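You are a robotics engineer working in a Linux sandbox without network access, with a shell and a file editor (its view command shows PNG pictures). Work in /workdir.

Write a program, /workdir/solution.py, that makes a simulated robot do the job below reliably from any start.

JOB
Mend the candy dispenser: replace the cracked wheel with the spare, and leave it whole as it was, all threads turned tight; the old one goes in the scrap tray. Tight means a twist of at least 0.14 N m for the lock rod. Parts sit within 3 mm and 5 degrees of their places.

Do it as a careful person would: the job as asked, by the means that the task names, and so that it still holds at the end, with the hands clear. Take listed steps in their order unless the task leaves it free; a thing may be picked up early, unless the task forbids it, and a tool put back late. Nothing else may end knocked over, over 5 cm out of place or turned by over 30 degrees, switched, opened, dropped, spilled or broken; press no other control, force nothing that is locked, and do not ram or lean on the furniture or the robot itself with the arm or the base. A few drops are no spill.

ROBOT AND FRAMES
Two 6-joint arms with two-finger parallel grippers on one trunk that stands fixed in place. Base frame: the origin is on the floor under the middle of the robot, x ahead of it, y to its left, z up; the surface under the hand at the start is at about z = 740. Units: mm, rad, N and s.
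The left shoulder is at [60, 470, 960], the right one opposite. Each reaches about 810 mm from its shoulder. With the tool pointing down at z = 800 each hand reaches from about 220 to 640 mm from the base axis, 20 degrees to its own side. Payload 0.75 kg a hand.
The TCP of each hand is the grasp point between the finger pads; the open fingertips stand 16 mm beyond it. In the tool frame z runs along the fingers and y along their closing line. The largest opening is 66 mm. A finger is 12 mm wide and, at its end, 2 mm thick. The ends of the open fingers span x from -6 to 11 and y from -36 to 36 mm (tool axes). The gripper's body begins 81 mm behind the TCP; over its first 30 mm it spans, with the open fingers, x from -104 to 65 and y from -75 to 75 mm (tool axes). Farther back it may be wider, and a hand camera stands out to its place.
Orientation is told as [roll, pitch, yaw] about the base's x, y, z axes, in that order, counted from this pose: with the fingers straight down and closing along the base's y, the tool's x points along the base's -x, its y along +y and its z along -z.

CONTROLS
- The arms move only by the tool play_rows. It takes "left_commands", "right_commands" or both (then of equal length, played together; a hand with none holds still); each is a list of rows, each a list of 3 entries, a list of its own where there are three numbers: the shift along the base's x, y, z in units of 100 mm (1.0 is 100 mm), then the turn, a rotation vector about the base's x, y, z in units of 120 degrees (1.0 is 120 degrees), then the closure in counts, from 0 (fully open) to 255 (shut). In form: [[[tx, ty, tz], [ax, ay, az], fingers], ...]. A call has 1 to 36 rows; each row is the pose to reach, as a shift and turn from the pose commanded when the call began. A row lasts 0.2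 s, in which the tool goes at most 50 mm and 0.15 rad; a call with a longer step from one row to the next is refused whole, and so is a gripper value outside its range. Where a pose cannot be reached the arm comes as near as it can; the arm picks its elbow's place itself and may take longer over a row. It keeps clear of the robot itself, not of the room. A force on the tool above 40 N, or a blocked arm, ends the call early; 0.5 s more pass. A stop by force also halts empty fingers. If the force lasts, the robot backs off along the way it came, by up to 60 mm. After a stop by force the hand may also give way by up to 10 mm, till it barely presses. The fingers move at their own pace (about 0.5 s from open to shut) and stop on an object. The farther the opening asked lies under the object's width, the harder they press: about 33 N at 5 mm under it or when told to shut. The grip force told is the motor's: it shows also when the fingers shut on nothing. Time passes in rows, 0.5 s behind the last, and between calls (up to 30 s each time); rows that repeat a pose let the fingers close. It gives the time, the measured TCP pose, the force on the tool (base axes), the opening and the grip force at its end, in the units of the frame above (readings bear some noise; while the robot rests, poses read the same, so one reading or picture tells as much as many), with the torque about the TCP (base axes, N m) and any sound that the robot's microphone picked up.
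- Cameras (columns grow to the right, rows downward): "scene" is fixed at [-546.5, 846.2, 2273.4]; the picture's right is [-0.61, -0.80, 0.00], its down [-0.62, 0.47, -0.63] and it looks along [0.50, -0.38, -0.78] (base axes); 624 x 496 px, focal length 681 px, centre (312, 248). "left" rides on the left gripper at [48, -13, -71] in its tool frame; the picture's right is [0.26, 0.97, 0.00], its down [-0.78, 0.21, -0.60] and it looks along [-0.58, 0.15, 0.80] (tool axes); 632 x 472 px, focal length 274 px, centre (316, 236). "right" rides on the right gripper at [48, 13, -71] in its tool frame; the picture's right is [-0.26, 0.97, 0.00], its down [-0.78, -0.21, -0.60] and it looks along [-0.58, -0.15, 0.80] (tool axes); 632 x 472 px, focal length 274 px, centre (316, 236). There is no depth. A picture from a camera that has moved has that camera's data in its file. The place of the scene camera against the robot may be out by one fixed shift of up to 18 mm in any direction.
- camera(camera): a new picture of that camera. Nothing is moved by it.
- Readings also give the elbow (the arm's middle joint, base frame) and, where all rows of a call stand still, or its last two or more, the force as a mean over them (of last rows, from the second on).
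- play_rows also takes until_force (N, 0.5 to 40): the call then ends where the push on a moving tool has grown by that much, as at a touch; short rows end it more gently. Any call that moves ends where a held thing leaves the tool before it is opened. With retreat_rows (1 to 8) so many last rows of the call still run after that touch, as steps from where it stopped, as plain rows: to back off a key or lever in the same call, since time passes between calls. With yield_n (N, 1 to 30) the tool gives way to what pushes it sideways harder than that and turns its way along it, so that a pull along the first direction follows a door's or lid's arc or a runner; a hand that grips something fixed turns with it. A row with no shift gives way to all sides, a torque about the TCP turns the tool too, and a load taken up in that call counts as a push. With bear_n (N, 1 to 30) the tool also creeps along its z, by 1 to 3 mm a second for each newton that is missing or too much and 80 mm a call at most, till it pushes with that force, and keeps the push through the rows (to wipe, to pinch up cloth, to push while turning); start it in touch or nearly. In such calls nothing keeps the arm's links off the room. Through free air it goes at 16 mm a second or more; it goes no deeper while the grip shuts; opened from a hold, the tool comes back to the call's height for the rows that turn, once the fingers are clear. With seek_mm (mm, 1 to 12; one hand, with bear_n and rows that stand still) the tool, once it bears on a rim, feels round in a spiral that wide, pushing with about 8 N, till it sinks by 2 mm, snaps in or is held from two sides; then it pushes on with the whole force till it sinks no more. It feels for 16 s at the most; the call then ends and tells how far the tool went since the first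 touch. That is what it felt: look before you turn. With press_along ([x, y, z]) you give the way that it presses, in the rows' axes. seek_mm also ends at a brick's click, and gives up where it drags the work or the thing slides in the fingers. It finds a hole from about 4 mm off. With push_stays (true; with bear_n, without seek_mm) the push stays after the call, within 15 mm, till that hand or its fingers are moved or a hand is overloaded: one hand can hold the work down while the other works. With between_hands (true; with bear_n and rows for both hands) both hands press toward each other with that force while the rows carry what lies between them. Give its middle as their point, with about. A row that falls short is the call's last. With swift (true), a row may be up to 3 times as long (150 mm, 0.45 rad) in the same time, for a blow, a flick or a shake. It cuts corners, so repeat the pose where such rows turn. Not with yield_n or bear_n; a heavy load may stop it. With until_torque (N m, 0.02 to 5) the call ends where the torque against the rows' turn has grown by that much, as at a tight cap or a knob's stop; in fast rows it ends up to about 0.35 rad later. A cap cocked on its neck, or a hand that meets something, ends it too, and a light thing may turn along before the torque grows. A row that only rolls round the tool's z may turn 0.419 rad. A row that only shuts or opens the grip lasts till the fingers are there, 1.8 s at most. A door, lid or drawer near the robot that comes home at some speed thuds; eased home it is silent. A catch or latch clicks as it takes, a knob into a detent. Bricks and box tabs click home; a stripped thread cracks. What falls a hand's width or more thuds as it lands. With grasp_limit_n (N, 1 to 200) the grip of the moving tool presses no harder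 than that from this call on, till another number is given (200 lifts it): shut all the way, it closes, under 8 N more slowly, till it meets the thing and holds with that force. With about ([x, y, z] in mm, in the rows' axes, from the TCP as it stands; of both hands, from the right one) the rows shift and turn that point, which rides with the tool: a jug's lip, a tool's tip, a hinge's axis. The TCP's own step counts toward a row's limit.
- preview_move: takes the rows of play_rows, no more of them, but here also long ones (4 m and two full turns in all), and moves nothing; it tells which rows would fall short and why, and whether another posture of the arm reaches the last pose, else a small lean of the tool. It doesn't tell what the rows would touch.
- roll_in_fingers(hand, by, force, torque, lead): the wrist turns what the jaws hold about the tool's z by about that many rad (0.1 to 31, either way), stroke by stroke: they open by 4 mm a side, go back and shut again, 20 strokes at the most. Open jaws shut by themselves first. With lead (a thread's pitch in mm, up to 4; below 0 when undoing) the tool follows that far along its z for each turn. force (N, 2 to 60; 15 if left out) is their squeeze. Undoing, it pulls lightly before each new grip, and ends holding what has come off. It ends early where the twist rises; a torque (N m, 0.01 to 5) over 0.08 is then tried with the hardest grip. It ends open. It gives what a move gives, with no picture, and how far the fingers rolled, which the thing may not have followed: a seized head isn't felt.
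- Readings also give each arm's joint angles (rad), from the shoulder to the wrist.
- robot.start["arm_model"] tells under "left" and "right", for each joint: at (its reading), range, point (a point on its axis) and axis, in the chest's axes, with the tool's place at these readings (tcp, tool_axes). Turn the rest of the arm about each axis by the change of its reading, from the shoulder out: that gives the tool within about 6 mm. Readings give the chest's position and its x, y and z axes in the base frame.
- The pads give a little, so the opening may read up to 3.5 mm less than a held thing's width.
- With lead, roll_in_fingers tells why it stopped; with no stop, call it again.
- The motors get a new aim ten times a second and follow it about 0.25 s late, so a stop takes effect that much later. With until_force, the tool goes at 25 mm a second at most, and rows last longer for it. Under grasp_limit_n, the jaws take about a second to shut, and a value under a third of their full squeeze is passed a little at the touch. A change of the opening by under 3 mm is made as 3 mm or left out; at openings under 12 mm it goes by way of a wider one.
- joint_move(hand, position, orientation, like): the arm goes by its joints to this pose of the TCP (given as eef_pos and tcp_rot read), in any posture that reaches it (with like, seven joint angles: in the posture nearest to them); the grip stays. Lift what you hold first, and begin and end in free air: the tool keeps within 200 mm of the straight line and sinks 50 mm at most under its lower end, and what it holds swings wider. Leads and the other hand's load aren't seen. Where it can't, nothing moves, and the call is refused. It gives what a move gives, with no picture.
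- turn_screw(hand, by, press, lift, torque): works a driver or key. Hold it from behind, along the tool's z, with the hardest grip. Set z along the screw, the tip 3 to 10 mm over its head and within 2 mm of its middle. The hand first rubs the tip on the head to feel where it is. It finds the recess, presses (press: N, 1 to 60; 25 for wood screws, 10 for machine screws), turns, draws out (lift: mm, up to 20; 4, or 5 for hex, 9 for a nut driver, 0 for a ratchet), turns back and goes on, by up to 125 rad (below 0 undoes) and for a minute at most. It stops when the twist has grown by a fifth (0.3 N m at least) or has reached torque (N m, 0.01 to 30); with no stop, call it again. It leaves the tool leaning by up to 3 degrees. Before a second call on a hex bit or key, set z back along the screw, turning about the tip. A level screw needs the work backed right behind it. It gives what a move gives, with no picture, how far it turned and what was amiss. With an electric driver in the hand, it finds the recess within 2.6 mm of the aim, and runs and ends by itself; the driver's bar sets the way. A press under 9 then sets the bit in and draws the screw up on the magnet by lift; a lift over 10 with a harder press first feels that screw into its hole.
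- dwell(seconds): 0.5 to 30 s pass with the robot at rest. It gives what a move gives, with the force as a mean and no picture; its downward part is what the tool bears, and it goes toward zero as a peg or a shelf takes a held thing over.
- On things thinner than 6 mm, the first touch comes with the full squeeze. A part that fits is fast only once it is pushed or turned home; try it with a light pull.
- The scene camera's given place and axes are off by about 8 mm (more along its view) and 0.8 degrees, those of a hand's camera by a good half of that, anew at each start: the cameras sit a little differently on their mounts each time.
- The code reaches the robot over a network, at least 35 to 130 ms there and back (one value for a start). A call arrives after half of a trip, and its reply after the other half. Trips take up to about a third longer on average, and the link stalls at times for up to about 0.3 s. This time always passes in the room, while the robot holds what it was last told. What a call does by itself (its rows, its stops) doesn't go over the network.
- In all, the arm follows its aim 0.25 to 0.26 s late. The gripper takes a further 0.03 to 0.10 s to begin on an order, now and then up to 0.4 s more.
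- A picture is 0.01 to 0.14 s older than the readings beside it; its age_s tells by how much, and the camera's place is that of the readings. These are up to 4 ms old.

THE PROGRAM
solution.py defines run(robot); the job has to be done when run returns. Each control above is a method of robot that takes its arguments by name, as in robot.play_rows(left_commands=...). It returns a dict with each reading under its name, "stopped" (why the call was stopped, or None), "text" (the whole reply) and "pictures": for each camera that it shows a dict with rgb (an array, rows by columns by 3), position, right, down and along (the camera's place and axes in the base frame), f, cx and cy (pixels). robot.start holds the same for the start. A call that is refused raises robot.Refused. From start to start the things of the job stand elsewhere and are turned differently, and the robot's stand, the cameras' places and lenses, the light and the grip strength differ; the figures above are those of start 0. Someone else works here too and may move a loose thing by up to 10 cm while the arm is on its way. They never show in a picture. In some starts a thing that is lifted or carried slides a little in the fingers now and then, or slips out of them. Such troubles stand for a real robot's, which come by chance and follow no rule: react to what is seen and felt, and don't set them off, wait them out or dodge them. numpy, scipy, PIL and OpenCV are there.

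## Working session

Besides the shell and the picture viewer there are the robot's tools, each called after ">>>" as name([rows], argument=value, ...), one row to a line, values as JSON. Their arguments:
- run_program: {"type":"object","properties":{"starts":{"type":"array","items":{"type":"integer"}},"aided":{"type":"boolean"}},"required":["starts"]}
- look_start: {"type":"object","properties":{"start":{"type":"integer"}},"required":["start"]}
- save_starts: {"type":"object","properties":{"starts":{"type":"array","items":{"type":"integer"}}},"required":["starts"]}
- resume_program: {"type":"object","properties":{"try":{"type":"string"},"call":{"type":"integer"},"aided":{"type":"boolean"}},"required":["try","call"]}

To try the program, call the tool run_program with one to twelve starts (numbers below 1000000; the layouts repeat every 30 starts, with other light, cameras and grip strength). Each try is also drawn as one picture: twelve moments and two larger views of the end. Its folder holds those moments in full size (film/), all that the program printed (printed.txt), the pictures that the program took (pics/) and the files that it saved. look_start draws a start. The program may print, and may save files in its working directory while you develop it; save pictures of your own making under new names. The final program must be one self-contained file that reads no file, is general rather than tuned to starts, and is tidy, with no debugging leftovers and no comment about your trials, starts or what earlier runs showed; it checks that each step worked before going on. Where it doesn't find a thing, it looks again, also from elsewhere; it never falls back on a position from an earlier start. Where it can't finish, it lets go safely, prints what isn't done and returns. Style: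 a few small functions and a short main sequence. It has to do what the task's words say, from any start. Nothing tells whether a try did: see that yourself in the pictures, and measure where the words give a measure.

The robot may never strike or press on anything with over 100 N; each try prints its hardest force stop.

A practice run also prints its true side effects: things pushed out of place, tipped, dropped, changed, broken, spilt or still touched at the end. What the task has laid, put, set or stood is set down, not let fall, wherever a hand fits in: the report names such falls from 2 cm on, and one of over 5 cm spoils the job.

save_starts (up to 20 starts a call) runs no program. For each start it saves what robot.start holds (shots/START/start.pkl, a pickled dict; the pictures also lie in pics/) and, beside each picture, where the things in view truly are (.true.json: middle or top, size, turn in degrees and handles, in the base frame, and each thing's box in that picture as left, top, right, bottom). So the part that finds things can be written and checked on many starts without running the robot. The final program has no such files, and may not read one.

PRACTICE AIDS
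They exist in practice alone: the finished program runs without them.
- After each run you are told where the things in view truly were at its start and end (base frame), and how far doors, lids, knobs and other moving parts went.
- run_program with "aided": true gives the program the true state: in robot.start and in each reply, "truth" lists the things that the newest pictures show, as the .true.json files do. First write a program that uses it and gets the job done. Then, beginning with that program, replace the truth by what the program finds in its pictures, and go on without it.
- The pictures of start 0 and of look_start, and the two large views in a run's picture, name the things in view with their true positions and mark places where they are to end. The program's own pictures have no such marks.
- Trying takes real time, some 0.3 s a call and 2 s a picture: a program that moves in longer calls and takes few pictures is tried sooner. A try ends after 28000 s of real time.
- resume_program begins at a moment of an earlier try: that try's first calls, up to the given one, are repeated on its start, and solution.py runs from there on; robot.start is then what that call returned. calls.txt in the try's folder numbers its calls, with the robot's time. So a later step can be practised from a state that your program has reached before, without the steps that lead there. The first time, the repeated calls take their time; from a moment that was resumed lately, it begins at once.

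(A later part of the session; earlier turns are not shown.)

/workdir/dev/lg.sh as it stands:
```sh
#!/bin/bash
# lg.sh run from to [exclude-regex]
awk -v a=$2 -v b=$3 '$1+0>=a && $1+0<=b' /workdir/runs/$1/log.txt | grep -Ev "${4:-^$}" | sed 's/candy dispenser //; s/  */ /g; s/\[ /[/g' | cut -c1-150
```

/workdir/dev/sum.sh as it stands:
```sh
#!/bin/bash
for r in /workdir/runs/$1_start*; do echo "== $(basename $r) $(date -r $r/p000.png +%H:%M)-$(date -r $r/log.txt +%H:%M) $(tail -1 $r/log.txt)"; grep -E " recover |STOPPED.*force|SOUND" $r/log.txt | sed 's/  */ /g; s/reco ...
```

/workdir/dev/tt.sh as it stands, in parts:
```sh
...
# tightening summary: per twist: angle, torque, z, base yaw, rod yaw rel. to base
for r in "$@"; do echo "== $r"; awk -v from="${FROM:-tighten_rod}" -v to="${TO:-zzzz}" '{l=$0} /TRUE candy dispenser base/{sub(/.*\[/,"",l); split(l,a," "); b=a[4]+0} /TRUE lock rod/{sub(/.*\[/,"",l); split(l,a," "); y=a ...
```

>>> run_program(starts=[31,32,35,36,38,39,41,43,44,46,54,59], aided=true)

```text
start 31: the program ran to its end; ended at 1229 s after 614 calls; force stops 0; side effects: none; picture: runs/044_start31/film.png
truly, at the start (base frame, mm): candy dispenser base middle [477.0, 149.0, 802.0], turned -81.0 degrees; spare middle [289.0, -22.0, 751.0], turned 43.0 degrees; brush disc middle [487.0, 150.0, 843.0], turned -81.0 degrees; candy dispenser globe middle [487.0, 150.0, 876.0], turned -81.0 degrees; candy dispenser lid middle [487.0, 150.0, 926.0], turned -81.0 degrees; lock rod middle [487.0, 150.0, 908.0], turned -81.0 degrees; cracked wheel middle [487.0, 150.0, 821.0], turned -81.0 degrees; scrap tray top [565.0, -246.0, 744.0], turned -99.0 degrees
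truly, at the end (base frame, mm): candy dispenser base middle [530.0, 170.0, 802.0], turned -140.0 degrees; brush disc middle [536.0, 162.0, 843.0], turned -140.0 degrees; candy dispenser globe middle [536.0, 161.0, 876.0], turned -139.0 degrees; candy dispenser lid middle [537.0, 161.0, 926.0], turned -142.0 degrees; lock rod middle [537.0, 162.0, 908.0], turned -36.0 degrees; cracked wheel middle [569.0, -246.0, 755.0], turned -100.0 degrees; scrap tray top [565.0, -246.0, 744.0], turned -99.0 degrees

start 32: the program ran to its end; ended at 855 s after 419 calls; force stops 0; side effects: none; picture: runs/044_start32/film.png
truly, at the start (base frame, mm): candy dispenser base middle [410.0, 57.0, 802.0], turned -113.0 degrees; spare middle [365.0, -155.0, 751.0], turned -28.0 degrees; brush disc middle [420.0, 53.0, 843.0], turned -113.0 degrees; candy dispenser globe middle [420.0, 53.0, 876.0], turned -113.0 degrees; candy dispenser lid middle [420.0, 53.0, 926.0], turned -113.0 degrees; lock rod middle [420.0, 53.0, 908.0], turned -113.0 degrees; cracked wheel middle [420.0, 53.0, 821.0], turned -113.0 degrees; scrap tray top [457.0, -329.0, 744.0], turned -125.0 degrees; scrap tray middle [457.0, -329.0, 753.0], turned -125.0 degrees; leaflet middle [684.0, 213.0, 873.0], turned -107.0 degrees
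truly, at the end (base frame, mm): candy dispenser base middle [413.0, 58.0, 802.0], turned -115.0 degrees; spare middle [423.0, 54.0, 821.0], turned 125.0 degrees; brush disc middle [423.0, 53.0, 843.0], turned -116.0 degrees; candy dispenser globe middle [423.0, 54.0, 876.0], turned -123.0 degrees; candy dispenser lid middle [423.0, 53.0, 926.0], turned -116.0 degrees; lock rod middle [422.0, 54.0, 908.0], turned -9.0 degrees; cracked wheel middle [460.0, -327.0, 755.0], turned 176.0 degrees; scrap tray top [457.0, -329.0, 744.0], turned -125.0 degrees; scrap tray middle [457.0, -329.0, 753.0], turned -125.0 degrees

start 35: the program ran to its end; ended at 837 s after 429 calls; force stops 0; side effects: none; picture: runs/044_start35/film.png
truly, at the start (base frame, mm): candy dispenser base middle [459.0, 148.0, 802.0], turned -90.0 degrees; spare middle [437.0, -26.0, 751.0], turned -53.0 degrees; brush disc middle [470.0, 148.0, 843.0], turned -90.0 degrees; candy dispenser globe middle [470.0, 148.0, 876.0], turned -90.0 degrees; candy dispenser lid middle [470.0, 148.0, 926.0], turned -90.0 degrees; lock rod middle [470.0, 148.0, 908.0], turned -90.0 degrees; cracked wheel middle [470.0, 148.0, 821.0], turned -90.0 degrees; scrap tray top [531.0, -240.0, 744.0], turned -93.0 degrees; scrap tray middle [531.0, -240.0, 753.0], turned -93.0 degrees; leaflet middle [736.0, 259.0, 873.0], turned -93.0 degrees
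truly, at the end (base frame, mm): candy dispenser base middle [460.0, 148.0, 802.0], turned -90.0 degrees; spare middle [471.0, 148.0, 821.0], turned -91.0 degrees; brush disc middle [471.0, 149.0, 843.0], turned -90.0 degrees; candy dispenser globe middle [471.0, 149.0, 876.0], turned -94.0 degrees; candy dispenser lid middle [471.0, 148.0, 926.0], turned -89.0 degrees; lock rod middle [470.0, 148.0, 908.0], turned 21.0 degrees

start 36: the program ran to its end; ended at 755 s after 414 calls; force stops 0; side effects: none; picture: runs/044_start36/film.png
truly, at the start (base frame, mm): candy dispenser base middle [392.0, 219.0, 802.0], turned -41.0 degrees; spare middle [345.0, -25.0, 751.0], turned -52.0 degrees; brush disc middle [399.0, 227.0, 843.0], turned -41.0 degrees; candy dispenser globe middle [399.0, 227.0, 876.0], turned -41.0 degrees; candy dispenser lid middle [399.0, 227.0, 926.0], turned -41.0 degrees; lock rod middle [399.0, 227.0, 908.0], turned -41.0 degrees; cracked wheel middle [399.0, 227.0, 821.0], turned -41.0 degrees; scrap tray top [581.0, -250.0, 744.0], turned -95.0 degrees; leaflet middle [741.0, 296.0, 873.0], turned -89.0 degrees
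truly, at the end (base frame, mm): candy dispenser base middle [392.0, 219.0, 802.0], turned -41.0 degrees; brush disc middle [400.0, 227.0, 843.0], turned -41.0 degrees; candy dispenser globe middle [399.0, 226.0, 876.0], turned -35.0 degrees; candy dispenser lid middle [399.0, 226.0, 926.0], turned -31.0 degrees; lock rod middle [399.0, 227.0, 908.0], turned -166.0 degrees; cracked wheel middle [579.0, -245.0, 755.0], turned -36.0 degrees; scrap tray top [581.0, -250.0, 744.0], turned -95.0 degrees

start 38: the program ran to its end; ended at 907 s after 499 calls; force stops 0; side effects: none; picture: runs/044_start38/film.png
truly, at the start (base frame, mm): candy dispenser base middle [435.0, 114.0, 802.0], turned -40.0 degrees; spare middle [264.0, -8.0, 751.0], turned 9.0 degrees; brush disc middle [442.0, 122.0, 843.0], turned -40.0 degrees; candy dispenser globe middle [442.0, 122.0, 876.0], turned -40.0 degrees; candy dispenser lid middle [442.0, 122.0, 926.0], turned -40.0 degrees; lock rod middle [442.0, 122.0, 908.0], turned -40.0 degrees; cracked wheel middle [442.0, 122.0, 821.0], turned -40.0 degrees; scrap tray top [475.0, -148.0, 744.0], turned -109.0 degrees; scrap tray middle [475.0, -148.0, 753.0], turned -109.0 degrees; leaflet middle [714.0, 238.0, 873.0], turned -76.0 degrees
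truly, at the end (base frame, mm): candy dispenser base middle [442.0, 118.0, 802.0], turned -48.0 degrees; brush disc middle [450.0, 125.0, 843.0], turned -48.0 degrees; candy dispenser globe middle [451.0, 124.0, 876.0], turned -40.0 degrees; candy dispenser lid middle [451.0, 124.0, 926.0], turned -39.0 degrees; lock rod middle [450.0, 125.0, 908.0], turned 60.0 degrees; cracked wheel middle [475.0, -146.0, 755.0], turned 42.0 degrees; scrap tray top [475.0, -148.0, 744.0], turned -109.0 degrees

start 39: the program ran to its end; ended at 836 s after 411 calls; force stops 0; side effects: none; picture: runs/044_start39/film.png
truly, at the start (base frame, mm): candy dispenser base middle [426.0, 134.0, 802.0], turned -122.0 degrees; spare middle [453.0, -98.0, 751.0], turned -68.0 degrees; brush disc middle [435.0, 128.0, 843.0], turned -122.0 degrees; candy dispenser globe middle [435.0, 128.0, 876.0], turned -122.0 degrees; candy dispenser lid middle [435.0, 128.0, 926.0], turned -122.0 degrees; lock rod middle [435.0, 128.0, 908.0], turned -122.0 degrees; cracked wheel middle [435.0, 128.0, 821.0], turned -122.0 degrees; scrap tray top [566.0, -248.0, 744.0], turned -96.0 degrees; leaflet middle [681.0, 251.0, 873.0], turned -99.0 degrees
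truly, at the end (base frame, mm): candy dispenser base middle [429.0, 134.0, 802.0], turned -124.0 degrees; brush disc middle [438.0, 128.0, 843.0], turned -125.0 degrees; candy dispenser globe middle [438.0, 128.0, 876.0], turned -126.0 degrees; candy dispenser lid middle [437.0, 128.0, 926.0], turned -124.0 degrees; lock rod middle [438.0, 129.0, 908.0], turned -18.0 degrees; cracked wheel middle [566.0, -247.0, 755.0], turned -139.0 degrees; scrap tray top [566.0, -248.0, 744.0], turned -96.0 degrees

start 41: the program ran to its end; ended at 845 s after 437 calls; force stops 0; side effects: none; picture: runs/044_start41/film.png
truly, at the start (base frame, mm): candy dispenser base middle [393.0, 179.0, 802.0], turned -130.0 degrees; spare middle [335.0, -47.0, 751.0], turned -63.0 degrees; brush disc middle [401.0, 172.0, 843.0], turned -130.0 degrees; candy dispenser globe middle [401.0, 172.0, 876.0], turned -130.0 degrees; candy dispenser lid middle [401.0, 172.0, 926.0], turned -130.0 degrees; lock rod middle [401.0, 172.0, 908.0], turned -130.0 degrees; cracked wheel middle [401.0, 172.0, 821.0], turned -130.0 degrees; scrap tray top [516.0, -211.0, 744.0], turned -110.0 degrees; scrap tray middle [516.0, -211.0, 753.0], turned -110.0 degrees
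truly, at the end (base frame, mm): candy dispenser base middle [394.0, 177.0, 802.0], turned -129.0 degrees; brush disc middle [402.0, 170.0, 843.0], turned -129.0 degrees; candy dispenser globe middle [403.0, 171.0, 876.0], turned -125.0 degrees; candy dispenser lid middle [402.0, 171.0, 926.0], turned -129.0 degrees; lock rod middle [402.0, 171.0, 908.0], turned -35.0 degrees; cracked wheel middle [513.0, -206.0, 755.0], turned 113.0 degrees; scrap tray top [516.0, -211.0, 744.0], turned -110.0 degrees

start 43: the program ran to its end; ended at 834 s after 431 calls; force stops 0; side effects: none; picture: runs/044_start43/film.png
truly, at the start (base frame, mm): candy dispenser base middle [327.0, 176.0, 802.0], turned -98.0 degrees; spare middle [310.0, -113.0, 751.0], turned -127.0 degrees; brush disc middle [338.0, 174.0, 843.0], turned -98.0 degrees; candy dispenser globe middle [338.0, 174.0, 876.0], turned -98.0 degrees; candy dispenser lid middle [338.0, 174.0, 926.0], turned -98.0 degrees; lock rod middle [338.0, 174.0, 908.0], turned -98.0 degrees; cracked wheel middle [338.0, 174.0, 821.0], turned -98.0 degrees; scrap tray top [478.0, -278.0, 744.0], turned -61.0 degrees; leaflet middle [729.0, 215.0, 873.0], turned -82.0 degrees; scrap tray middle [478.0, -278.0, 753.0], turned -61.0 degrees
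truly, at the end (base frame, mm): candy dispenser base middle [328.0, 176.0, 802.0], turned -99.0 degrees; brush disc middle [338.0, 174.0, 843.0], turned -100.0 degrees; candy dispenser globe middle [339.0, 173.0, 876.0], turned -102.0 degrees; candy dispenser lid middle [339.0, 174.0, 926.0], turned -98.0 degrees; lock rod middle [338.0, 174.0, 908.0], turned 9.0 degrees; cracked wheel middle [481.0, -276.0, 755.0], turned -122.0 degrees; scrap tray top [478.0, -278.0, 744.0], turned -61.0 degrees; scrap tray middle [478.0, -278.0, 753.0], turned -61.0 degrees

start 44: the program ran to its end; ended at 741 s after 390 calls; force stops 0; side effects: none; picture: runs/044_start44/film.png
truly, at the start (base frame, mm): candy dispenser base middle [292.0, 224.0, 802.0], turned -105.0 degrees; spare middle [369.0, 36.0, 751.0], turned -170.0 degrees; brush disc middle [302.0, 221.0, 843.0], turned -105.0 degrees; candy dispenser globe middle [302.0, 221.0, 876.0], turned -105.0 degrees; candy dispenser lid middle [302.0, 221.0, 926.0], turned -105.0 degrees; lock rod middle [302.0, 221.0, 908.0], turned -105.0 degrees; cracked wheel middle [302.0, 221.0, 821.0], turned -105.0 degrees; scrap tray top [451.0, -151.0, 744.0], turned -68.0 degrees; leaflet middle [625.0, 311.0, 873.0], turned -99.0 degrees; scrap tray middle [451.0, -151.0, 753.0], turned -68.0 degrees
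truly, at the end (base frame, mm): candy dispenser base middle [293.0, 224.0, 802.0], turned -106.0 degrees; spare middle [303.0, 221.0, 821.0], turned -107.0 degrees; brush disc middle [303.0, 221.0, 843.0], turned -106.0 degrees; candy dispenser globe middle [303.0, 221.0, 876.0], turned -101.0 degrees; candy dispenser lid middle [303.0, 221.0, 926.0], turned -106.0 degrees; lock rod middle [303.0, 221.0, 908.0], turned -17.0 degrees; cracked wheel middle [450.0, -151.0, 755.0], turned 174.0 degrees; scrap tray top [451.0, -151.0, 744.0], turned -68.0 degrees

start 46: the program ran to its end; ended at 803 s after 408 calls; force stops 0; side effects: none; picture: runs/044_start46/film.png
truly, at the start (base frame, mm): candy dispenser base middle [383.0, 72.0, 802.0], turned -84.0 degrees; spare middle [222.0, 15.0, 751.0], turned -135.0 degrees; brush disc middle [394.0, 73.0, 843.0], turned -84.0 degrees; candy dispenser globe middle [394.0, 73.0, 876.0], turned -84.0 degrees; candy dispenser lid middle [394.0, 73.0, 926.0], turned -84.0 degrees; lock rod middle [394.0, 73.0, 908.0], turned -84.0 degrees; cracked wheel middle [394.0, 73.0, 821.0], turned -84.0 degrees; scrap tray top [352.0, -244.0, 744.0], turned -117.0 degrees; scrap tray middle [352.0, -244.0, 753.0], turned -117.0 degrees; leaflet middle [638.0, 120.0, 873.0], turned -80.0 degrees
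truly, at the end (base frame, mm): candy dispenser base middle [384.0, 72.0, 802.0], turned -85.0 degrees; brush disc middle [395.0, 73.0, 843.0], turned -85.0 degrees; candy dispenser globe middle [396.0, 73.0, 876.0], turned -81.0 degrees; candy dispenser lid middle [395.0, 73.0, 926.0], turned -87.0 degrees; lock rod middle [394.0, 73.0, 908.0], turned 4.0 degrees; cracked wheel middle [349.0, -242.0, 755.0], turned -36.0 degrees; scrap tray top [352.0, -244.0, 744.0], turned -117.0 degrees; scrap tray middle [352.0, -244.0, 753.0], turned -117.0 degrees

start 54: the program ran to its end; ended at 797 s after 431 calls; force stops 0; side effects: none; picture: runs/044_start54/film.png
truly, at the start (base frame, mm): candy dispenser base middle [379.0, 158.0, 802.0], turned -110.0 degrees; spare middle [289.0, -15.0, 751.0], turned 146.0 degrees; brush disc middle [389.0, 154.0, 843.0], turned -110.0 degrees; candy dispenser globe middle [389.0, 154.0, 876.0], turned -110.0 degrees; candy dispenser lid middle [389.0, 154.0, 926.0], turned -110.0 degrees; lock rod middle [389.0, 154.0, 908.0], turned -110.0 degrees; cracked wheel middle [389.0, 154.0, 821.0], turned -110.0 degrees; scrap tray top [489.0, -148.0, 744.0], turned -83.0 degrees; scrap tray middle [489.0, -148.0, 753.0], turned -83.0 degrees; leaflet middle [747.0, 345.0, 873.0], turned -70.0 degrees
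truly, at the end (base frame, mm): candy dispenser base middle [378.0, 157.0, 802.0], turned -109.0 degrees; brush disc middle [388.0, 153.0, 843.0], turned -109.0 degrees; candy dispenser globe middle [387.0, 153.0, 876.0], turned -97.0 degrees; candy dispenser lid middle [388.0, 153.0, 926.0], turned -119.0 degrees; lock rod middle [388.0, 153.0, 908.0], turned -14.0 degrees; cracked wheel middle [488.0, -146.0, 755.0], turned -126.0 degrees; scrap tray top [489.0, -148.0, 744.0], turned -83.0 degrees

start 59: the program ran to its end; ended at 877 s after 435 calls; force stops 0; side effects: none; picture: runs/044_start59/film.png
truly, at the start (base frame, mm): candy dispenser base middle [327.0, 3.0, 802.0], turned -82.0 degrees; spare middle [339.0, -205.0, 751.0], turned -59.0 degrees; brush disc middle [337.0, 4.0, 843.0], turned -82.0 degrees; candy dispenser globe middle [337.0, 4.0, 876.0], turned -82.0 degrees; candy dispenser lid middle [337.0, 4.0, 926.0], turned -82.0 degrees; lock rod middle [337.0, 4.0, 908.0], turned -82.0 degrees; cracked wheel middle [337.0, 4.0, 821.0], turned -82.0 degrees; scrap tray top [525.0, -209.0, 744.0], turned -56.0 degrees; scrap tray middle [525.0, -209.0, 753.0], turned -56.0 degrees; leaflet middle [603.0, 190.0, 873.0], turned -102.0 degrees
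truly, at the end (base frame, mm): candy dispenser base middle [329.0, 4.0, 802.0], turned -80.0 degrees; brush disc middle [340.0, 6.0, 843.0], turned -80.0 degrees; candy dispenser globe middle [339.0, 5.0, 876.0], turned -78.0 degrees; candy dispenser lid middle [339.0, 6.0, 926.0], turned -79.0 degrees; lock rod middle [339.0, 6.0, 908.0], turned 27.0 degrees; cracked wheel middle [523.0, -204.0, 755.0], turned -23.0 degrees; scrap tray top [525.0, -209.0, 744.0], turned -56.0 degrees
```

```bash
cd /workdir; dev/sum.sh 044 7 | grep -B1 ";" | grep -v "^--"; cat dev/st.py; python3 dev/st.py 044_start31 | cut -c1-900
```

```text
== 044_start31 11:05-11:51 614 1229.1  END cpu 41.757759172
156 347.2  10 (right hand): the held thing left the tool; the commande;170 375.9  7 (right hand): the held thing left the tool; the commanded;188 412.9  7 (right hand): the held thing left the tool; the commanded;438 915.2 the fingers missed the knob ;536 1085.8 the left hand does not get there ;
== 044_start38 11:05-11:40 499  906.9  END cpu 36.260987056
123 258.7  6 (left hand): the held thing left the tool; the commanded ;282 575.8 the lid does not sit right ;
== 044_start41 11:06-11:36 437  845.2  END cpu 37.339231704
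209 457.4 the spare wheel does not sit right ;
== 044_start43 11:05-11:36 431  834.1  END cpu 36.043919722
123 264.6  6 (left hand): the held thing left the tool; the commanded ;
== 044_start54 11:05-11:37 431  796.6  END cpu 39.13644624
271 556.5 the lid does not sit right ;
# per-stroke summary: hand xyz at grip / after turn / after opening, lid-axis (disc) true xy and base yaw
import sys,re,numpy as np
for run in sys.argv[1:]:
    print('==',run); b=None; out=''; ref=None; on=False; last=None
    for l in open(f'/workdir/runs/{run}/log.txt'):
        v=[float(x) for x in re.findall(r'-?\d+\.?\d*',l[l.find('['):])] if '[' in l else []
        if 'TRUE brush' in l: d=v[:2]
        if 'TRUE candy dispenser base' in l: b=v[3]
        if 'knob_rise ->' in l: ref=np.array(v[:3]); ref[2]=900; out+='\nRISE'+l.split('(')[1].split()[0]+' '; d0=np.array(d); on=True
        if re.search(r' (set_aside|pick) ',l): on=False
        if not on: continue
        f=lambda v:'%.0f,%.0f,%.0f'%tuple(np.array(v[:3])-ref)
        if ' jaws 0 ' in l: out+=' ['+f(v)
        if ' twist ' in l and float(l.split(' w ')[1].split()[0])<40: last=f(v)+' m'+l.split('mz ')[1].split()[0][1:]
        if ' jaws 48.5' in l and last: out+=f' {last} B%.0f,%.0f,%.0f]'%(*(d-d0),b); last=None
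    print(out.replace('-0,','0,'))
== 044_start31

RISE0.00  [0,0,62 0,0,62 m0.02 B0,2,-79] [0,1,63 0,0,63 m0.06 B0,2,-79] [0,1,63 0,1,64 m0.06 B0,2,-79] [0,2,63 0,1,63 m0.04 B0,2,-79] [0,2,64 0,1,65 m0.04 B0,2,-79] [0,1,65 0,1,66 m0.09 B0,2,-79] [0,2,65 0,1,66 m0.05 B0,2,-79] [1,1,67 0,0,69 m.01 B0,2,-79]
RISE5.93 
RISE5.85  [3,-3,65 4,0,64 m.07 B2,4,-83] [4,-2,68 7,3,67 m.05 B4,5,-85] [8,-1,67 18,8,66 m.05 B18,7,-106] [18,3,66 26,9,65 m.1 B26,7,-115] [26,5,66 31,8,64 m.05 B30,9,-119] [33,3,63 [38,-2,66
RISE1.37  [5,-6,67 15,0,66 m.06 B19,2,-139] [14,5,68 15,2,65 m.11 B19,3,-138]
RISE-0.00  [-3,6,60 0,4,59 m.7 B-2,-1,-140] [-7,9,61 -7,9,61 m.47 B-2,-1,-140]
RISE-0.00 
```

```bash
cd /workdir; n=$(grep " tighten_rod" runs/044_start31/log.txt | head -1 | awk '{print $1}'); dev/lg.sh 044_start31 $n $((n+52)) "TRUE (spare|brush|globe|lid|base)|PIC|fit LID|locate" | cut -c1-100 | sed 's/TRUE lock rod/ROD/; s/^\([0-9]*\) [0-9.]* /\1 /' | awk '{ if ($2=="ROD") {r=$0; sub(/^[0-9]* /,"",r)} else {print $0, r; r=""} }'
```

```text
346 fit KNOB (0.96 [487.9 141.3 945.6][0.1 0.1]y6.8) d [1.1 -0. 5.4] c0.81 
346 fit KNOB (1.00 [487.8 141.3 945.6][0.1 0.1]y7.4) d [1.1 -0. 5.4] c0.81 
346 fit KNOB (0.98 [487.8 141.4 945.8][0.1 0.1]y6.8) d [1.1 0. 3.1] c0.81 
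346 fit KNOB (1.00 [487.8 141.3 945.7][0. 0.1]y7.3) d [1.1 0. 3. ] c0.81 
346 fit KNOB (1.00 [487.7 141.4 945.9][0. 0.1]y6.8) d [1. 0. 0.2] c0.82 
346 fit KNOB (1.00 [487.8 141.4 945.9][-0. 0.1]y7.3) d [1. 0. 0.2] c0.82 
346 knob_rise -> (5.93 [487.8 141.3 945.6][0.1 0.1]y7.4) 
346 sits_home -> True 
346 tighten_rod  
346 knob_rise  
347 go 8 [468.1 155.3 1033.7][0.4 -0.1]y-37.5 miss [1.2 -1.3 3.7] F27 
349 go 8 [488.8 141.3 1001.6][0.4 -0.5]y-37.9 miss [2.2 -0.4 4.6] F29 
350 fit KNOB (0.96 [487.6 141.3 945.4][0.1 0.3]y7.3) d [1.1 -0.1 5.3] c0.82 
350 fit KNOB (1.00 [487.6 141.3 945.4][0.1 0.2]y7.8) d [1.1 -0.1 5.3] c0.82 
350 fit KNOB (0.98 [487.5 141.3 945.6][0.1 0.3]y7.2) d [1.1 -0.1 3. ] c0.82 
350 fit KNOB (1.00 [487.5 141.3 945.6][0. 0.2]y7.9) d [1.1 -0.1 3. ] c0.82 
350 fit KNOB (1.00 [487.5 141.3 945.7][-0.1 0.2]y7.3) d [1. -0.1 0.2] c0.82 
350 fit KNOB (1.00 [487.5 141.3 945.8][-0.1 0.2]y7.9) d [1. -0.1 0.2] c0.82 
350 knob_rise -> (5.85 [487.6 141.3 945.4][0.1 0.2]y7.8) 
351 go 7 [488.9 140.9 972.4][0.5 -0.4]y-59.9 miss [1.3 -0.4 6.4] F11 
352 go 3 [489.3 140.1 983.9][0.6 -0.3]y-59.6 miss [1.7 -1.2 2.9] F22 
353 go 5 [488.9 139.7 969.8][1.2 -0.7]y-59.5 miss [1.3 -1.6 3.8] F24 
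354 go 3 [489.9 140.6 983.9][0.6 -0.4]y-59.6 miss [2.3 -0.6 2.9] F24 
355 go 5 [487.9 140.5 968.9][0.5 -0.3]y-59.8 miss [0.3 -0.8 2.9] F26 
356 jaws 48.5 48.1 [489.2 139.1 974.5][0.9 -0.8]y-60.1 F13 
357 twist -3.14 at -2.732 mz 0.02 w 48.1 [489.6 139.6 974.4][0.8 -0.9]y119.8 
358 go 3 [491.4 138.6 981. ][0.6 -0.6]y119.8 miss [1.8 -0.9 2.9] F25 
359 go 5 [490.7 139. 965.4][0.5 -0.3]y119.9 miss [1.1 -0.6 2.4] F25 
360 go 3 [491.2 138.1 982.2][0.8 -0.6]y119.8 miss [1.6 -1.4 4.1] F9 
361 go 5 [490.6 140.2 966.3][0.1 -0.2]y119.5 miss [1. 0.6 3.3] F25 
362 go 3 [492.4 138.1 979.1][0.6 -0.6]y119.3 miss [2.8 -1.5 1. ] F22 
363 go 5 [491. 139.3 964.3][0.3 -0.2]y119.8 miss [1.4 -0.3 1.2] F25 
364 TRUE base [478. 150. 803. -79. 1.] 
364 TRUE globe [491. 153. 877. -78. 1.] 
364 TRUE lid [490. 153. 927. -80. 1.] 
364 jaws 0 30.4 [490.2 138.4 964.6][0.3 -0.4]y119.7 F20 ROD [490. 152. 914. -82. 1.]
365 TRUE globe [491. 153. 876. -78. 1.] 
365 TRUE lid [490. 153. 926. -80. 1.] 
366 TRUE base [480. 153. 803. -83. 1.] ROD [489. 152. 914. -82. 1.]
366 TRUE globe [492. 153. 877. -83. 1.] 
366 TRUE lid [491. 152. 927. -84. 1.] 
366 twist 4.71 at 1.978 mz 0.07 w 30.4 [492.1 141.7 963.5][0.1 0.1]y-149.8 ROD [490. 152. 914. 7. 1.]
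367 TRUE base [480. 154. 802. -83. 0.] 
367 TRUE globe [491. 156. 876. -83. 0.] 
367 TRUE lid [490. 156. 926. -84. 0.] 
367 jaws 48.5 48.5 [492.9 140.8 963.4][0.2 -0.1]y-150.0 F13 ROD [490. 155. 913. 8. 0.]
368 twist -4.71 at -2.724 mz -0.01 w 48.5 [493.3 140.7 967.8][0.3 -0.2]y119.6 
369 TRUE globe [492. 156. 876. -83. 0.] 
369 TRUE lid [491. 156. 926. -84. 0.] 
369 jaws 0 30.4 [491.7 139.3 967.8][0.1 -0.1]y119.7 F26 
371 TRUE base [481. 154. 803. -85. 1.] 
371 TRUE globe [493. 155. 877. -85. 1.] 
371 TRUE lid [492. 153. 927. -86. 1.] 
371 twist 4.71 at 1.980 mz 0.05 w 30.4 [494.9 143.9 966.8][-0. 0.3]y-149.6 ROD [492. 153. 913. 98. 1.]
372 TRUE base [481. 155. 802. -85. 0.] 
372 TRUE globe [492. 157. 876. -85. 0.] 
372 TRUE lid [492. 157. 926. -86. 0.] 
372 jaws 48.5 48.5 [495.4 143.8 966.1][0. 0.2]y-149.7 F9 ROD [491. 156. 912. 98. 0.]
373 twist -4.71 at -2.728 mz -0.02 w 48.5 [496.2 142.8 971.3][0.3 -0. ]y120.2 
374 go 3 [498.2 141.6 981.4][0.9 -0.6]y120.1 miss [2. -1.2 3.3] F24 
375 go 5 [496.6 141.6 967.3][0.3 -0.4]y120.1 miss [0.4 -1.1 4.2] F15 
376 go 3 [499.1 143. 984.6][0.9 -0.9]y119.9 miss [2.9 0.2 6.6] F8 
377 go 5 [498. 141.7 970. ][0.7 -0.4]y120.0 miss [1.8 -1. 7. ] F22 
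378 go 3 [498. 140.6 980.8][0.5 -0.6]y120.2 miss [1.8 -2.1 2.7] F24 
379 go 5 [497.7 140.9 963.8][0.4 -0.4]y120.0 miss [1.5 -1.8 0.7] F26 
380 go 3 [499. 143.4 981.9][0.8 -0.8]y120.0 miss [2.8 0.6 3.9] F7 
381 go 5 [497.1 142.7 967.5][0.5 -0.5]y120.0 miss [0.9 -0. 4.4] F26 
382 go 3 [498.1 140.8 981.4][0.8 -0.5]y120.2 miss [1.9 -1.9 3.3] F23 
383 go 5 [497.4 143.1 967.1][0.6 -0.3]y120.0 miss [1.2 0.4 4.1] F25 
384 TRUE base [482. 155. 803. -85. 1.] 
384 TRUE globe [494. 157. 876. -85. 1.] 
384 TRUE lid [494. 157. 926. -86. 1.] 
384 jaws 0 30.4 [495.4 140.5 967.1][0.5 -0.6]y119.6 F21 ROD [493. 156. 912. 99. 1.]
385 TRUE globe [494. 157. 877. -85. 1.] 
385 TRUE lid [494. 157. 927. -86. 1.] 
386 TRUE base [495. 161. 803. -105. 1.] ROD [494. 156. 913. 99. 1.]
386 TRUE globe [505. 158. 877. -105. 1.] 
386 TRUE lid [503. 157. 927. -107. 1.] 
386 twist 4.71 at 1.988 mz 0.05 w 30.4 [505.1 148.9 966.2][1.3 -0. ]y-149.2 ROD [503. 157. 912. -172. 1.]
387 TRUE base [496. 161. 802. -106. 0.] 
387 TRUE globe [506. 158. 876. -106. 0.] 
387 TRUE lid [506. 158. 926. -108. 0.] 
387 jaws 48.5 48.5 [505.3 147.4 967.1][1.4 -0.3]y-149.5 F13 ROD [506. 158. 911. -172. 0.]
388 twist -4.71 at -2.717 mz 0.0 w 48.5 [505.9 147.4 968.1][1.5 -0.4]y120.4 
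389 go 3 [508. 146.3 981.4][0.7 -0.4]y120.3 miss [2.1 -1.1 3.3] F11 
390 go 5 [507. 147.7 964.9][0. -0.3]y120.8 miss [1.1 0.3 1.8] F26 
391 go 3 [507.5 146.5 982.5][0.6 -0.6]y120.8 miss [1.6 -0.9 4.5] F25 
392 go 5 [506.6 146.4 967.1][0.3 -0.2]y120.2 miss [0.8 -1. 4.1] F25 
393 go 3 [507.9 145.8 979.5][0.9 -0.5]y120.2 miss [2.1 -1.6 1.4] F22 
394 go 5 [507.7 146.8 965.2][0.4 -0.4]y120.6 miss [1.8 -0.6 2.1] F28 
395 go 3 [508. 146. 982.8][0.9 -0.8]y120.6 miss [2.1 -1.4 4.8] F17 
396 go 5 [507.6 145.8 969.2][0.7 -0.4]y120.3 miss [1.7 -1.6 6.1] F25 
397 go 3 [509. 146. 981.8][0.7 -0.5]y120.7 miss [3.1 -1.4 3.7] F26 
398 go 5 [508.2 145.9 966. ][0.3 -0.6]y120.3 miss [2.3 -1.5 3. ] F27 
```

```bash
cd /workdir; python3 - <<'EOF'
import re,numpy as np
for run in ('044_start31','044_start38','042_start1'):
  out=[]
  for l in open(f'runs/{run}/log.txt'):
    m=re.search(r' go \d+ \[(.*?)\]\[(.*?)\]y\S+ miss \[(.*?)\]',l)
    if m:
        p,t,e=(np.array(x.split(),float) for x in m.groups()); r=p[:2]-(60,470); d=np.linalg.norm(r); u=r/d; n=int(l.split()[0])
        if 470<d<570 and p[2]>940 and p[1]>100 and 22<n<365: out.append(f'{n}:z{p[2]:.0f} t{t@u:.1f} r{e[:2]@u:.0f} z{e[2]:.0f}')
  print(run,' | '.join(out)); print([l.split()[0] for l in open(f'runs/{run}/calls.txt') if 'joint_move' in l])
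EOF
```

```text
044_start31 27:z1029 t-0.4 r-0 z-1 | 29:z997 t-0.2 r-0 z-0 | 31:z965 t0.1 r-1 z2 | 32:z977 t0.2 r-1 z-1 | 33:z961 t-0.2 r-0 z-3 | 83:z1003 t-0.5 r1 z-2 | 84:z1028 t0.2 r0 z-2 | 87:z1044 t17.0 r-1 z0 | 90:z980 t16.7 r-0 z1 | 91:z946 t16.7 r0 z-0 | 93:z958 t16.0 r-1 z-4 | 94:z979 t16.0 r-1 z-5 | 95:z998 t15.9 r-1 z-6 | 96:z1021 t16.0 r-1 z-4 | 103:z997 t0.2 r1 z1 | 106:z959 t0.5 r-1 z5 | 117:z964 t0.0 r-0 z1 | 253:z943 t0.2 r3 z2 | 276:z966 t0.6 r1 z2 | 288:z949 t0.3 r1 z-3 | 290:z954 t-0.0 r0 z-3 | 292:z944 t1.1 r1 z1 | 296:z969 t2.6 r3 z7 | 297:z1000 t0.5 r2 z4 | 300:z953 t0.3 r3 z1 | 322:z1038 t-0.3 r5 z-2 | 324:z971 t17.0 r-0 z-0 | 326:z971 t16.9 r-0 z-1 | 328:z958 t17.0 r0 z1 | 329:z972 t17.2 r1 z1 | 330:z957 t16.9 r0 z-1 | 331:z972 t17.1 r1 z0 | 332:z958 t17.3 r0 z1 | 333:z973 t17.6 r1 z2 | 334:z956 t16.9 r-1 z-1 | 335:z971 t17.0 r1 z-0 | 336:z955 t16.4 r-1 z-2 | 337:z948 t16.9 r0 z1 | 338:z948 t17.1 r1 z4 | 340:z1052 t17.7 r1 z7 | 341:z1030 t0.0 r1 z-0 | 345:z1000 t0.2 r2 z2 | 347:z1034 t0.4 r2 z4 | 349:z1002 t0.6 r2 z5 | 351:z972 t0.6 r1 z6 | 352:z984 t0.7 r2 z3 | 353:z970 t1.4 r2 z4 | 354:z984 t0.7 r2 z3 | 355:z969 t0.6 r1 z3 | 358:z981 t0.8 r2 z3 | 359:z965 t0.6 r1 z2 | 360:z982 t1.0 r2 z4 | 361:z966 t0.2 r0 z3 | 362:z979 t0.8 r3 z1 | 363:z964 t0.4 r1 z1
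['1', '2', '160', '174', '192', '540']
044_start38 27:z1030 t-0.1 r-1 z0 | 29:z997 t-0.1 r0 z-0 | 31:z964 t-0.1 r-1 z1 | 81:z1001 t0.3 r-1 z0 | 82:z1029 t0.1 r0 z-1 | 85:z1047 t-0.1 r0 z-1 | 88:z980 t-0.3 r-1 z-1 | 89:z948 t-0.2 r1 z2 | 91:z962 t-0.6 r0 z-2 | 92:z984 t-0.7 r-0 z-1 | 93:z1005 t-0.8 r-0 z-1 | 94:z1025 t-0.8 r0 z-2 | 101:z996 t-0.1 r-0 z-0 | 104:z955 t0.1 r-0 z1 | 115:z960 t-0.1 r0 z-2 | 126:z958 t-0.1 r-1 z-5 | 142:z940 t-0.3 r-2 z-1 | 204:z941 t0.0 r0 z-0 | 227:z964 t0.0 r-0 z1 | 239:z949 t-0.0 r-1 z-2 | 241:z948 t-0.2 r-0 z-3 | 247:z954 t0.9 r1 z1 | 248:z998 t0.3 r1 z2 | 251:z956 t-0.1 r1 z4 | 268:z965 t-0.4 r0 z-5 | 270:z969 t-0.6 r-1 z-1 | 272:z954 t-0.3 r-0 z-1 | 273:z948 t-0.1 r0 z2 | 274:z947 t0.3 r1 z5 | 276:z1049 t0.5 r0 z2 | 277:z1031 t0.2 r0 z1 | 281:z997 t0.2 r-1 z0 | 284:z1039 t0.2 r-0 z2 | 285:z1030 t0.1 r0 z0 | 288:z996 t0.1 r-0 z-0 | 290:z1030 t0.1 r0 z-0 | 292:z1048 t0.2 r-0 z-0 | 295:z983 t-0.1 r-1 z2 | 296:z948 t0.0 r0 z2 | 298:z962 t-0.3 r0 z-2 | 299:z983 t-0.5 r-1 z-2 | 300:z1004 t-0.6 r-0 z-2 | 301:z1025 t-0.6 r1 z-2 | 304:z966 t-1.9 r1 z-6 | 306:z966 t-1.4 r1 z-6 | 308:z954 t-1.2 r1 z-4 | 309:z973 t-1.4 r-0 z-0 | 310:z956 t-1.2 r1 z-2 | 311:z970 t-1.6 r-1 z-3 | 312:z960 t-1.0 r0 z2 | 313:z952 t-0.8 r1 z4 | 314:z969 t-1.3 r-1 z-3 | 316:z955 t-1.4 r0 z-3 | 317:z970 t-1.6 r-1 z-3 | 318:z954 t-1.6 r-0 z-4 | 319:z962 t-2.6 r-1 z-11 | 320:z958 t-1.6 r-1 z0 | 321:z952 t-1.5 r0 z4 | 322:z972 t-1.5 r1 z1 | 324:z957 t-4.7 r1 z-0 | 325:z972 t-4.8 r0 z-1 | 326:z958 t-5.0 r0 z0 | 327:z953 t-4.3 r1 z6 | 328:z972 t-4.4 r0 z0 | 330:z960 t-4.2 r0 z2 | 331:z971 t-4.5 r-1 z-2 | 332:z960 t-4.6 r-0 z2 | 333:z972 t-4.8 r-0 z-1 | 334:z958 t-4.8 r-0 z0 | 335:z951 t-4.2 r-0 z4 | 336:z970 t-4.3 r0 z-1 | 338:z958 t-4.6 r-1 z1 | 339:z952 t-4.3 r0 z4 | 340:z968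 t-4.6 r-1 z-3 | 342:z959 t-6.8 r-0 z1 | 343:z953 t-6.3 r0 z6 | 344:z976 t-6.4 r-0 z5 | 346:z958 t-6.1 r-0 z1 | 347:z952 t-6.4 r-0 z5 | 348:z968 t-6.8 r-1 z-3 | 350:z957 t-8.0 r-0 z-0 | 351:z951 t-7.8 r0 z4 | 352:z972 t-7.8 r0 z1 | 354:z958 t-7.8 r0 z1 | 355:z972 t-7.9 r-1 z-0 | 356:z957 t-7.6 r-0 z0 | 357:z953 t-7.3 r-0 z6 | 358:z968 t-7.6 r-0 z-3 | 360:z958 t-7.6 r-1 z1 | 361:z949 t-7.4 r0 z2 | 362:z948 t-7.1 r-1 z5 | 364:z1051 t-6.8 r-43 z2
['1', '2', '127']
042_start1 27:z1029 t-0.4 r1 z-1 | 29:z996 t0.2 r-1 z-1 | 31:z962 t-0.3 r-1 z-1 | 32:z978 t-0.5 r1 z-0 | 33:z963 t-0.8 r-0 z-0 | 42:z980 t0.2 r1 z2 | 43:z963 t0.4 r0 z0 | 85:z999 t0.4 r2 z-2 | 86:z1030 t0.1 r-0 z0 | 89:z1046 t17.0 r-0 z2 | 92:z981 t17.2 r-0 z1 | 93:z946 t17.1 r-0 z-0 | 95:z958 t16.8 r-0 z-4 | 96:z979 t16.8 r-0 z-5 | 97:z1001 t16.9 r0 z-3 | 98:z1020 t16.9 r-0 z-5 | 105:z995 t0.2 r0 z-1 | 108:z958 t0.4 r0 z4 | 123:z963 t-0.2 r-0 z0 | 137:z944 t0.1 r0 z2 | 214:z941 t-0.0 r1 z0 | 246:z964 t0.1 r-1 z1 | 258:z950 t-0.4 r-0 z-2 | 260:z948 t-0.1 r-1 z-4 | 266:z956 t0.1 r1 z2 | 267:z996 t0.2 r-0 z-0 | 270:z954 t0.2 r-1 z2 | 284:z1037 t-0.3 r0 z-3 | 286:z970 t16.0 r-3 z-0 | 288:z968 t15.9 r-0 z-2 | 290:z955 t16.0 r-1 z-1 | 291:z969 t16.4 r-0 z-1 | 292:z954 t16.1 r-1 z-2 | 293:z970 t15.9 r-0 z-1 | 294:z956 t16.3 r-1 z0 | 295:z947 t16.6 r-0 z1 | 296:z946 t17.2 r1 z4 | 298:z1045 t17.8 r-0 z3 | 299:z1028 t0.1 r1 z-2 | 303:z998 t0.1 r-0 z0 | 305:z1029 t0.3 r2 z-1 | 307:z997 t0.1 r-1 z-0 | 309:z967 t-0.1 r-1 z1 | 332:z976 t-0.2 r1 z-1 | 333:z963 t-0.0 r1 z0 | 334:z978 t0.0 r1 z1 | 335:z963 t-0.0 r0 z0 | 341:z977 t-0.5 r2 z-0 | 342:z964 t-0.5 r1 z1 | 348:z980 t0.3 r1 z3 | 349:z963 t0.5 r1 z-0
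['1', '2']
```

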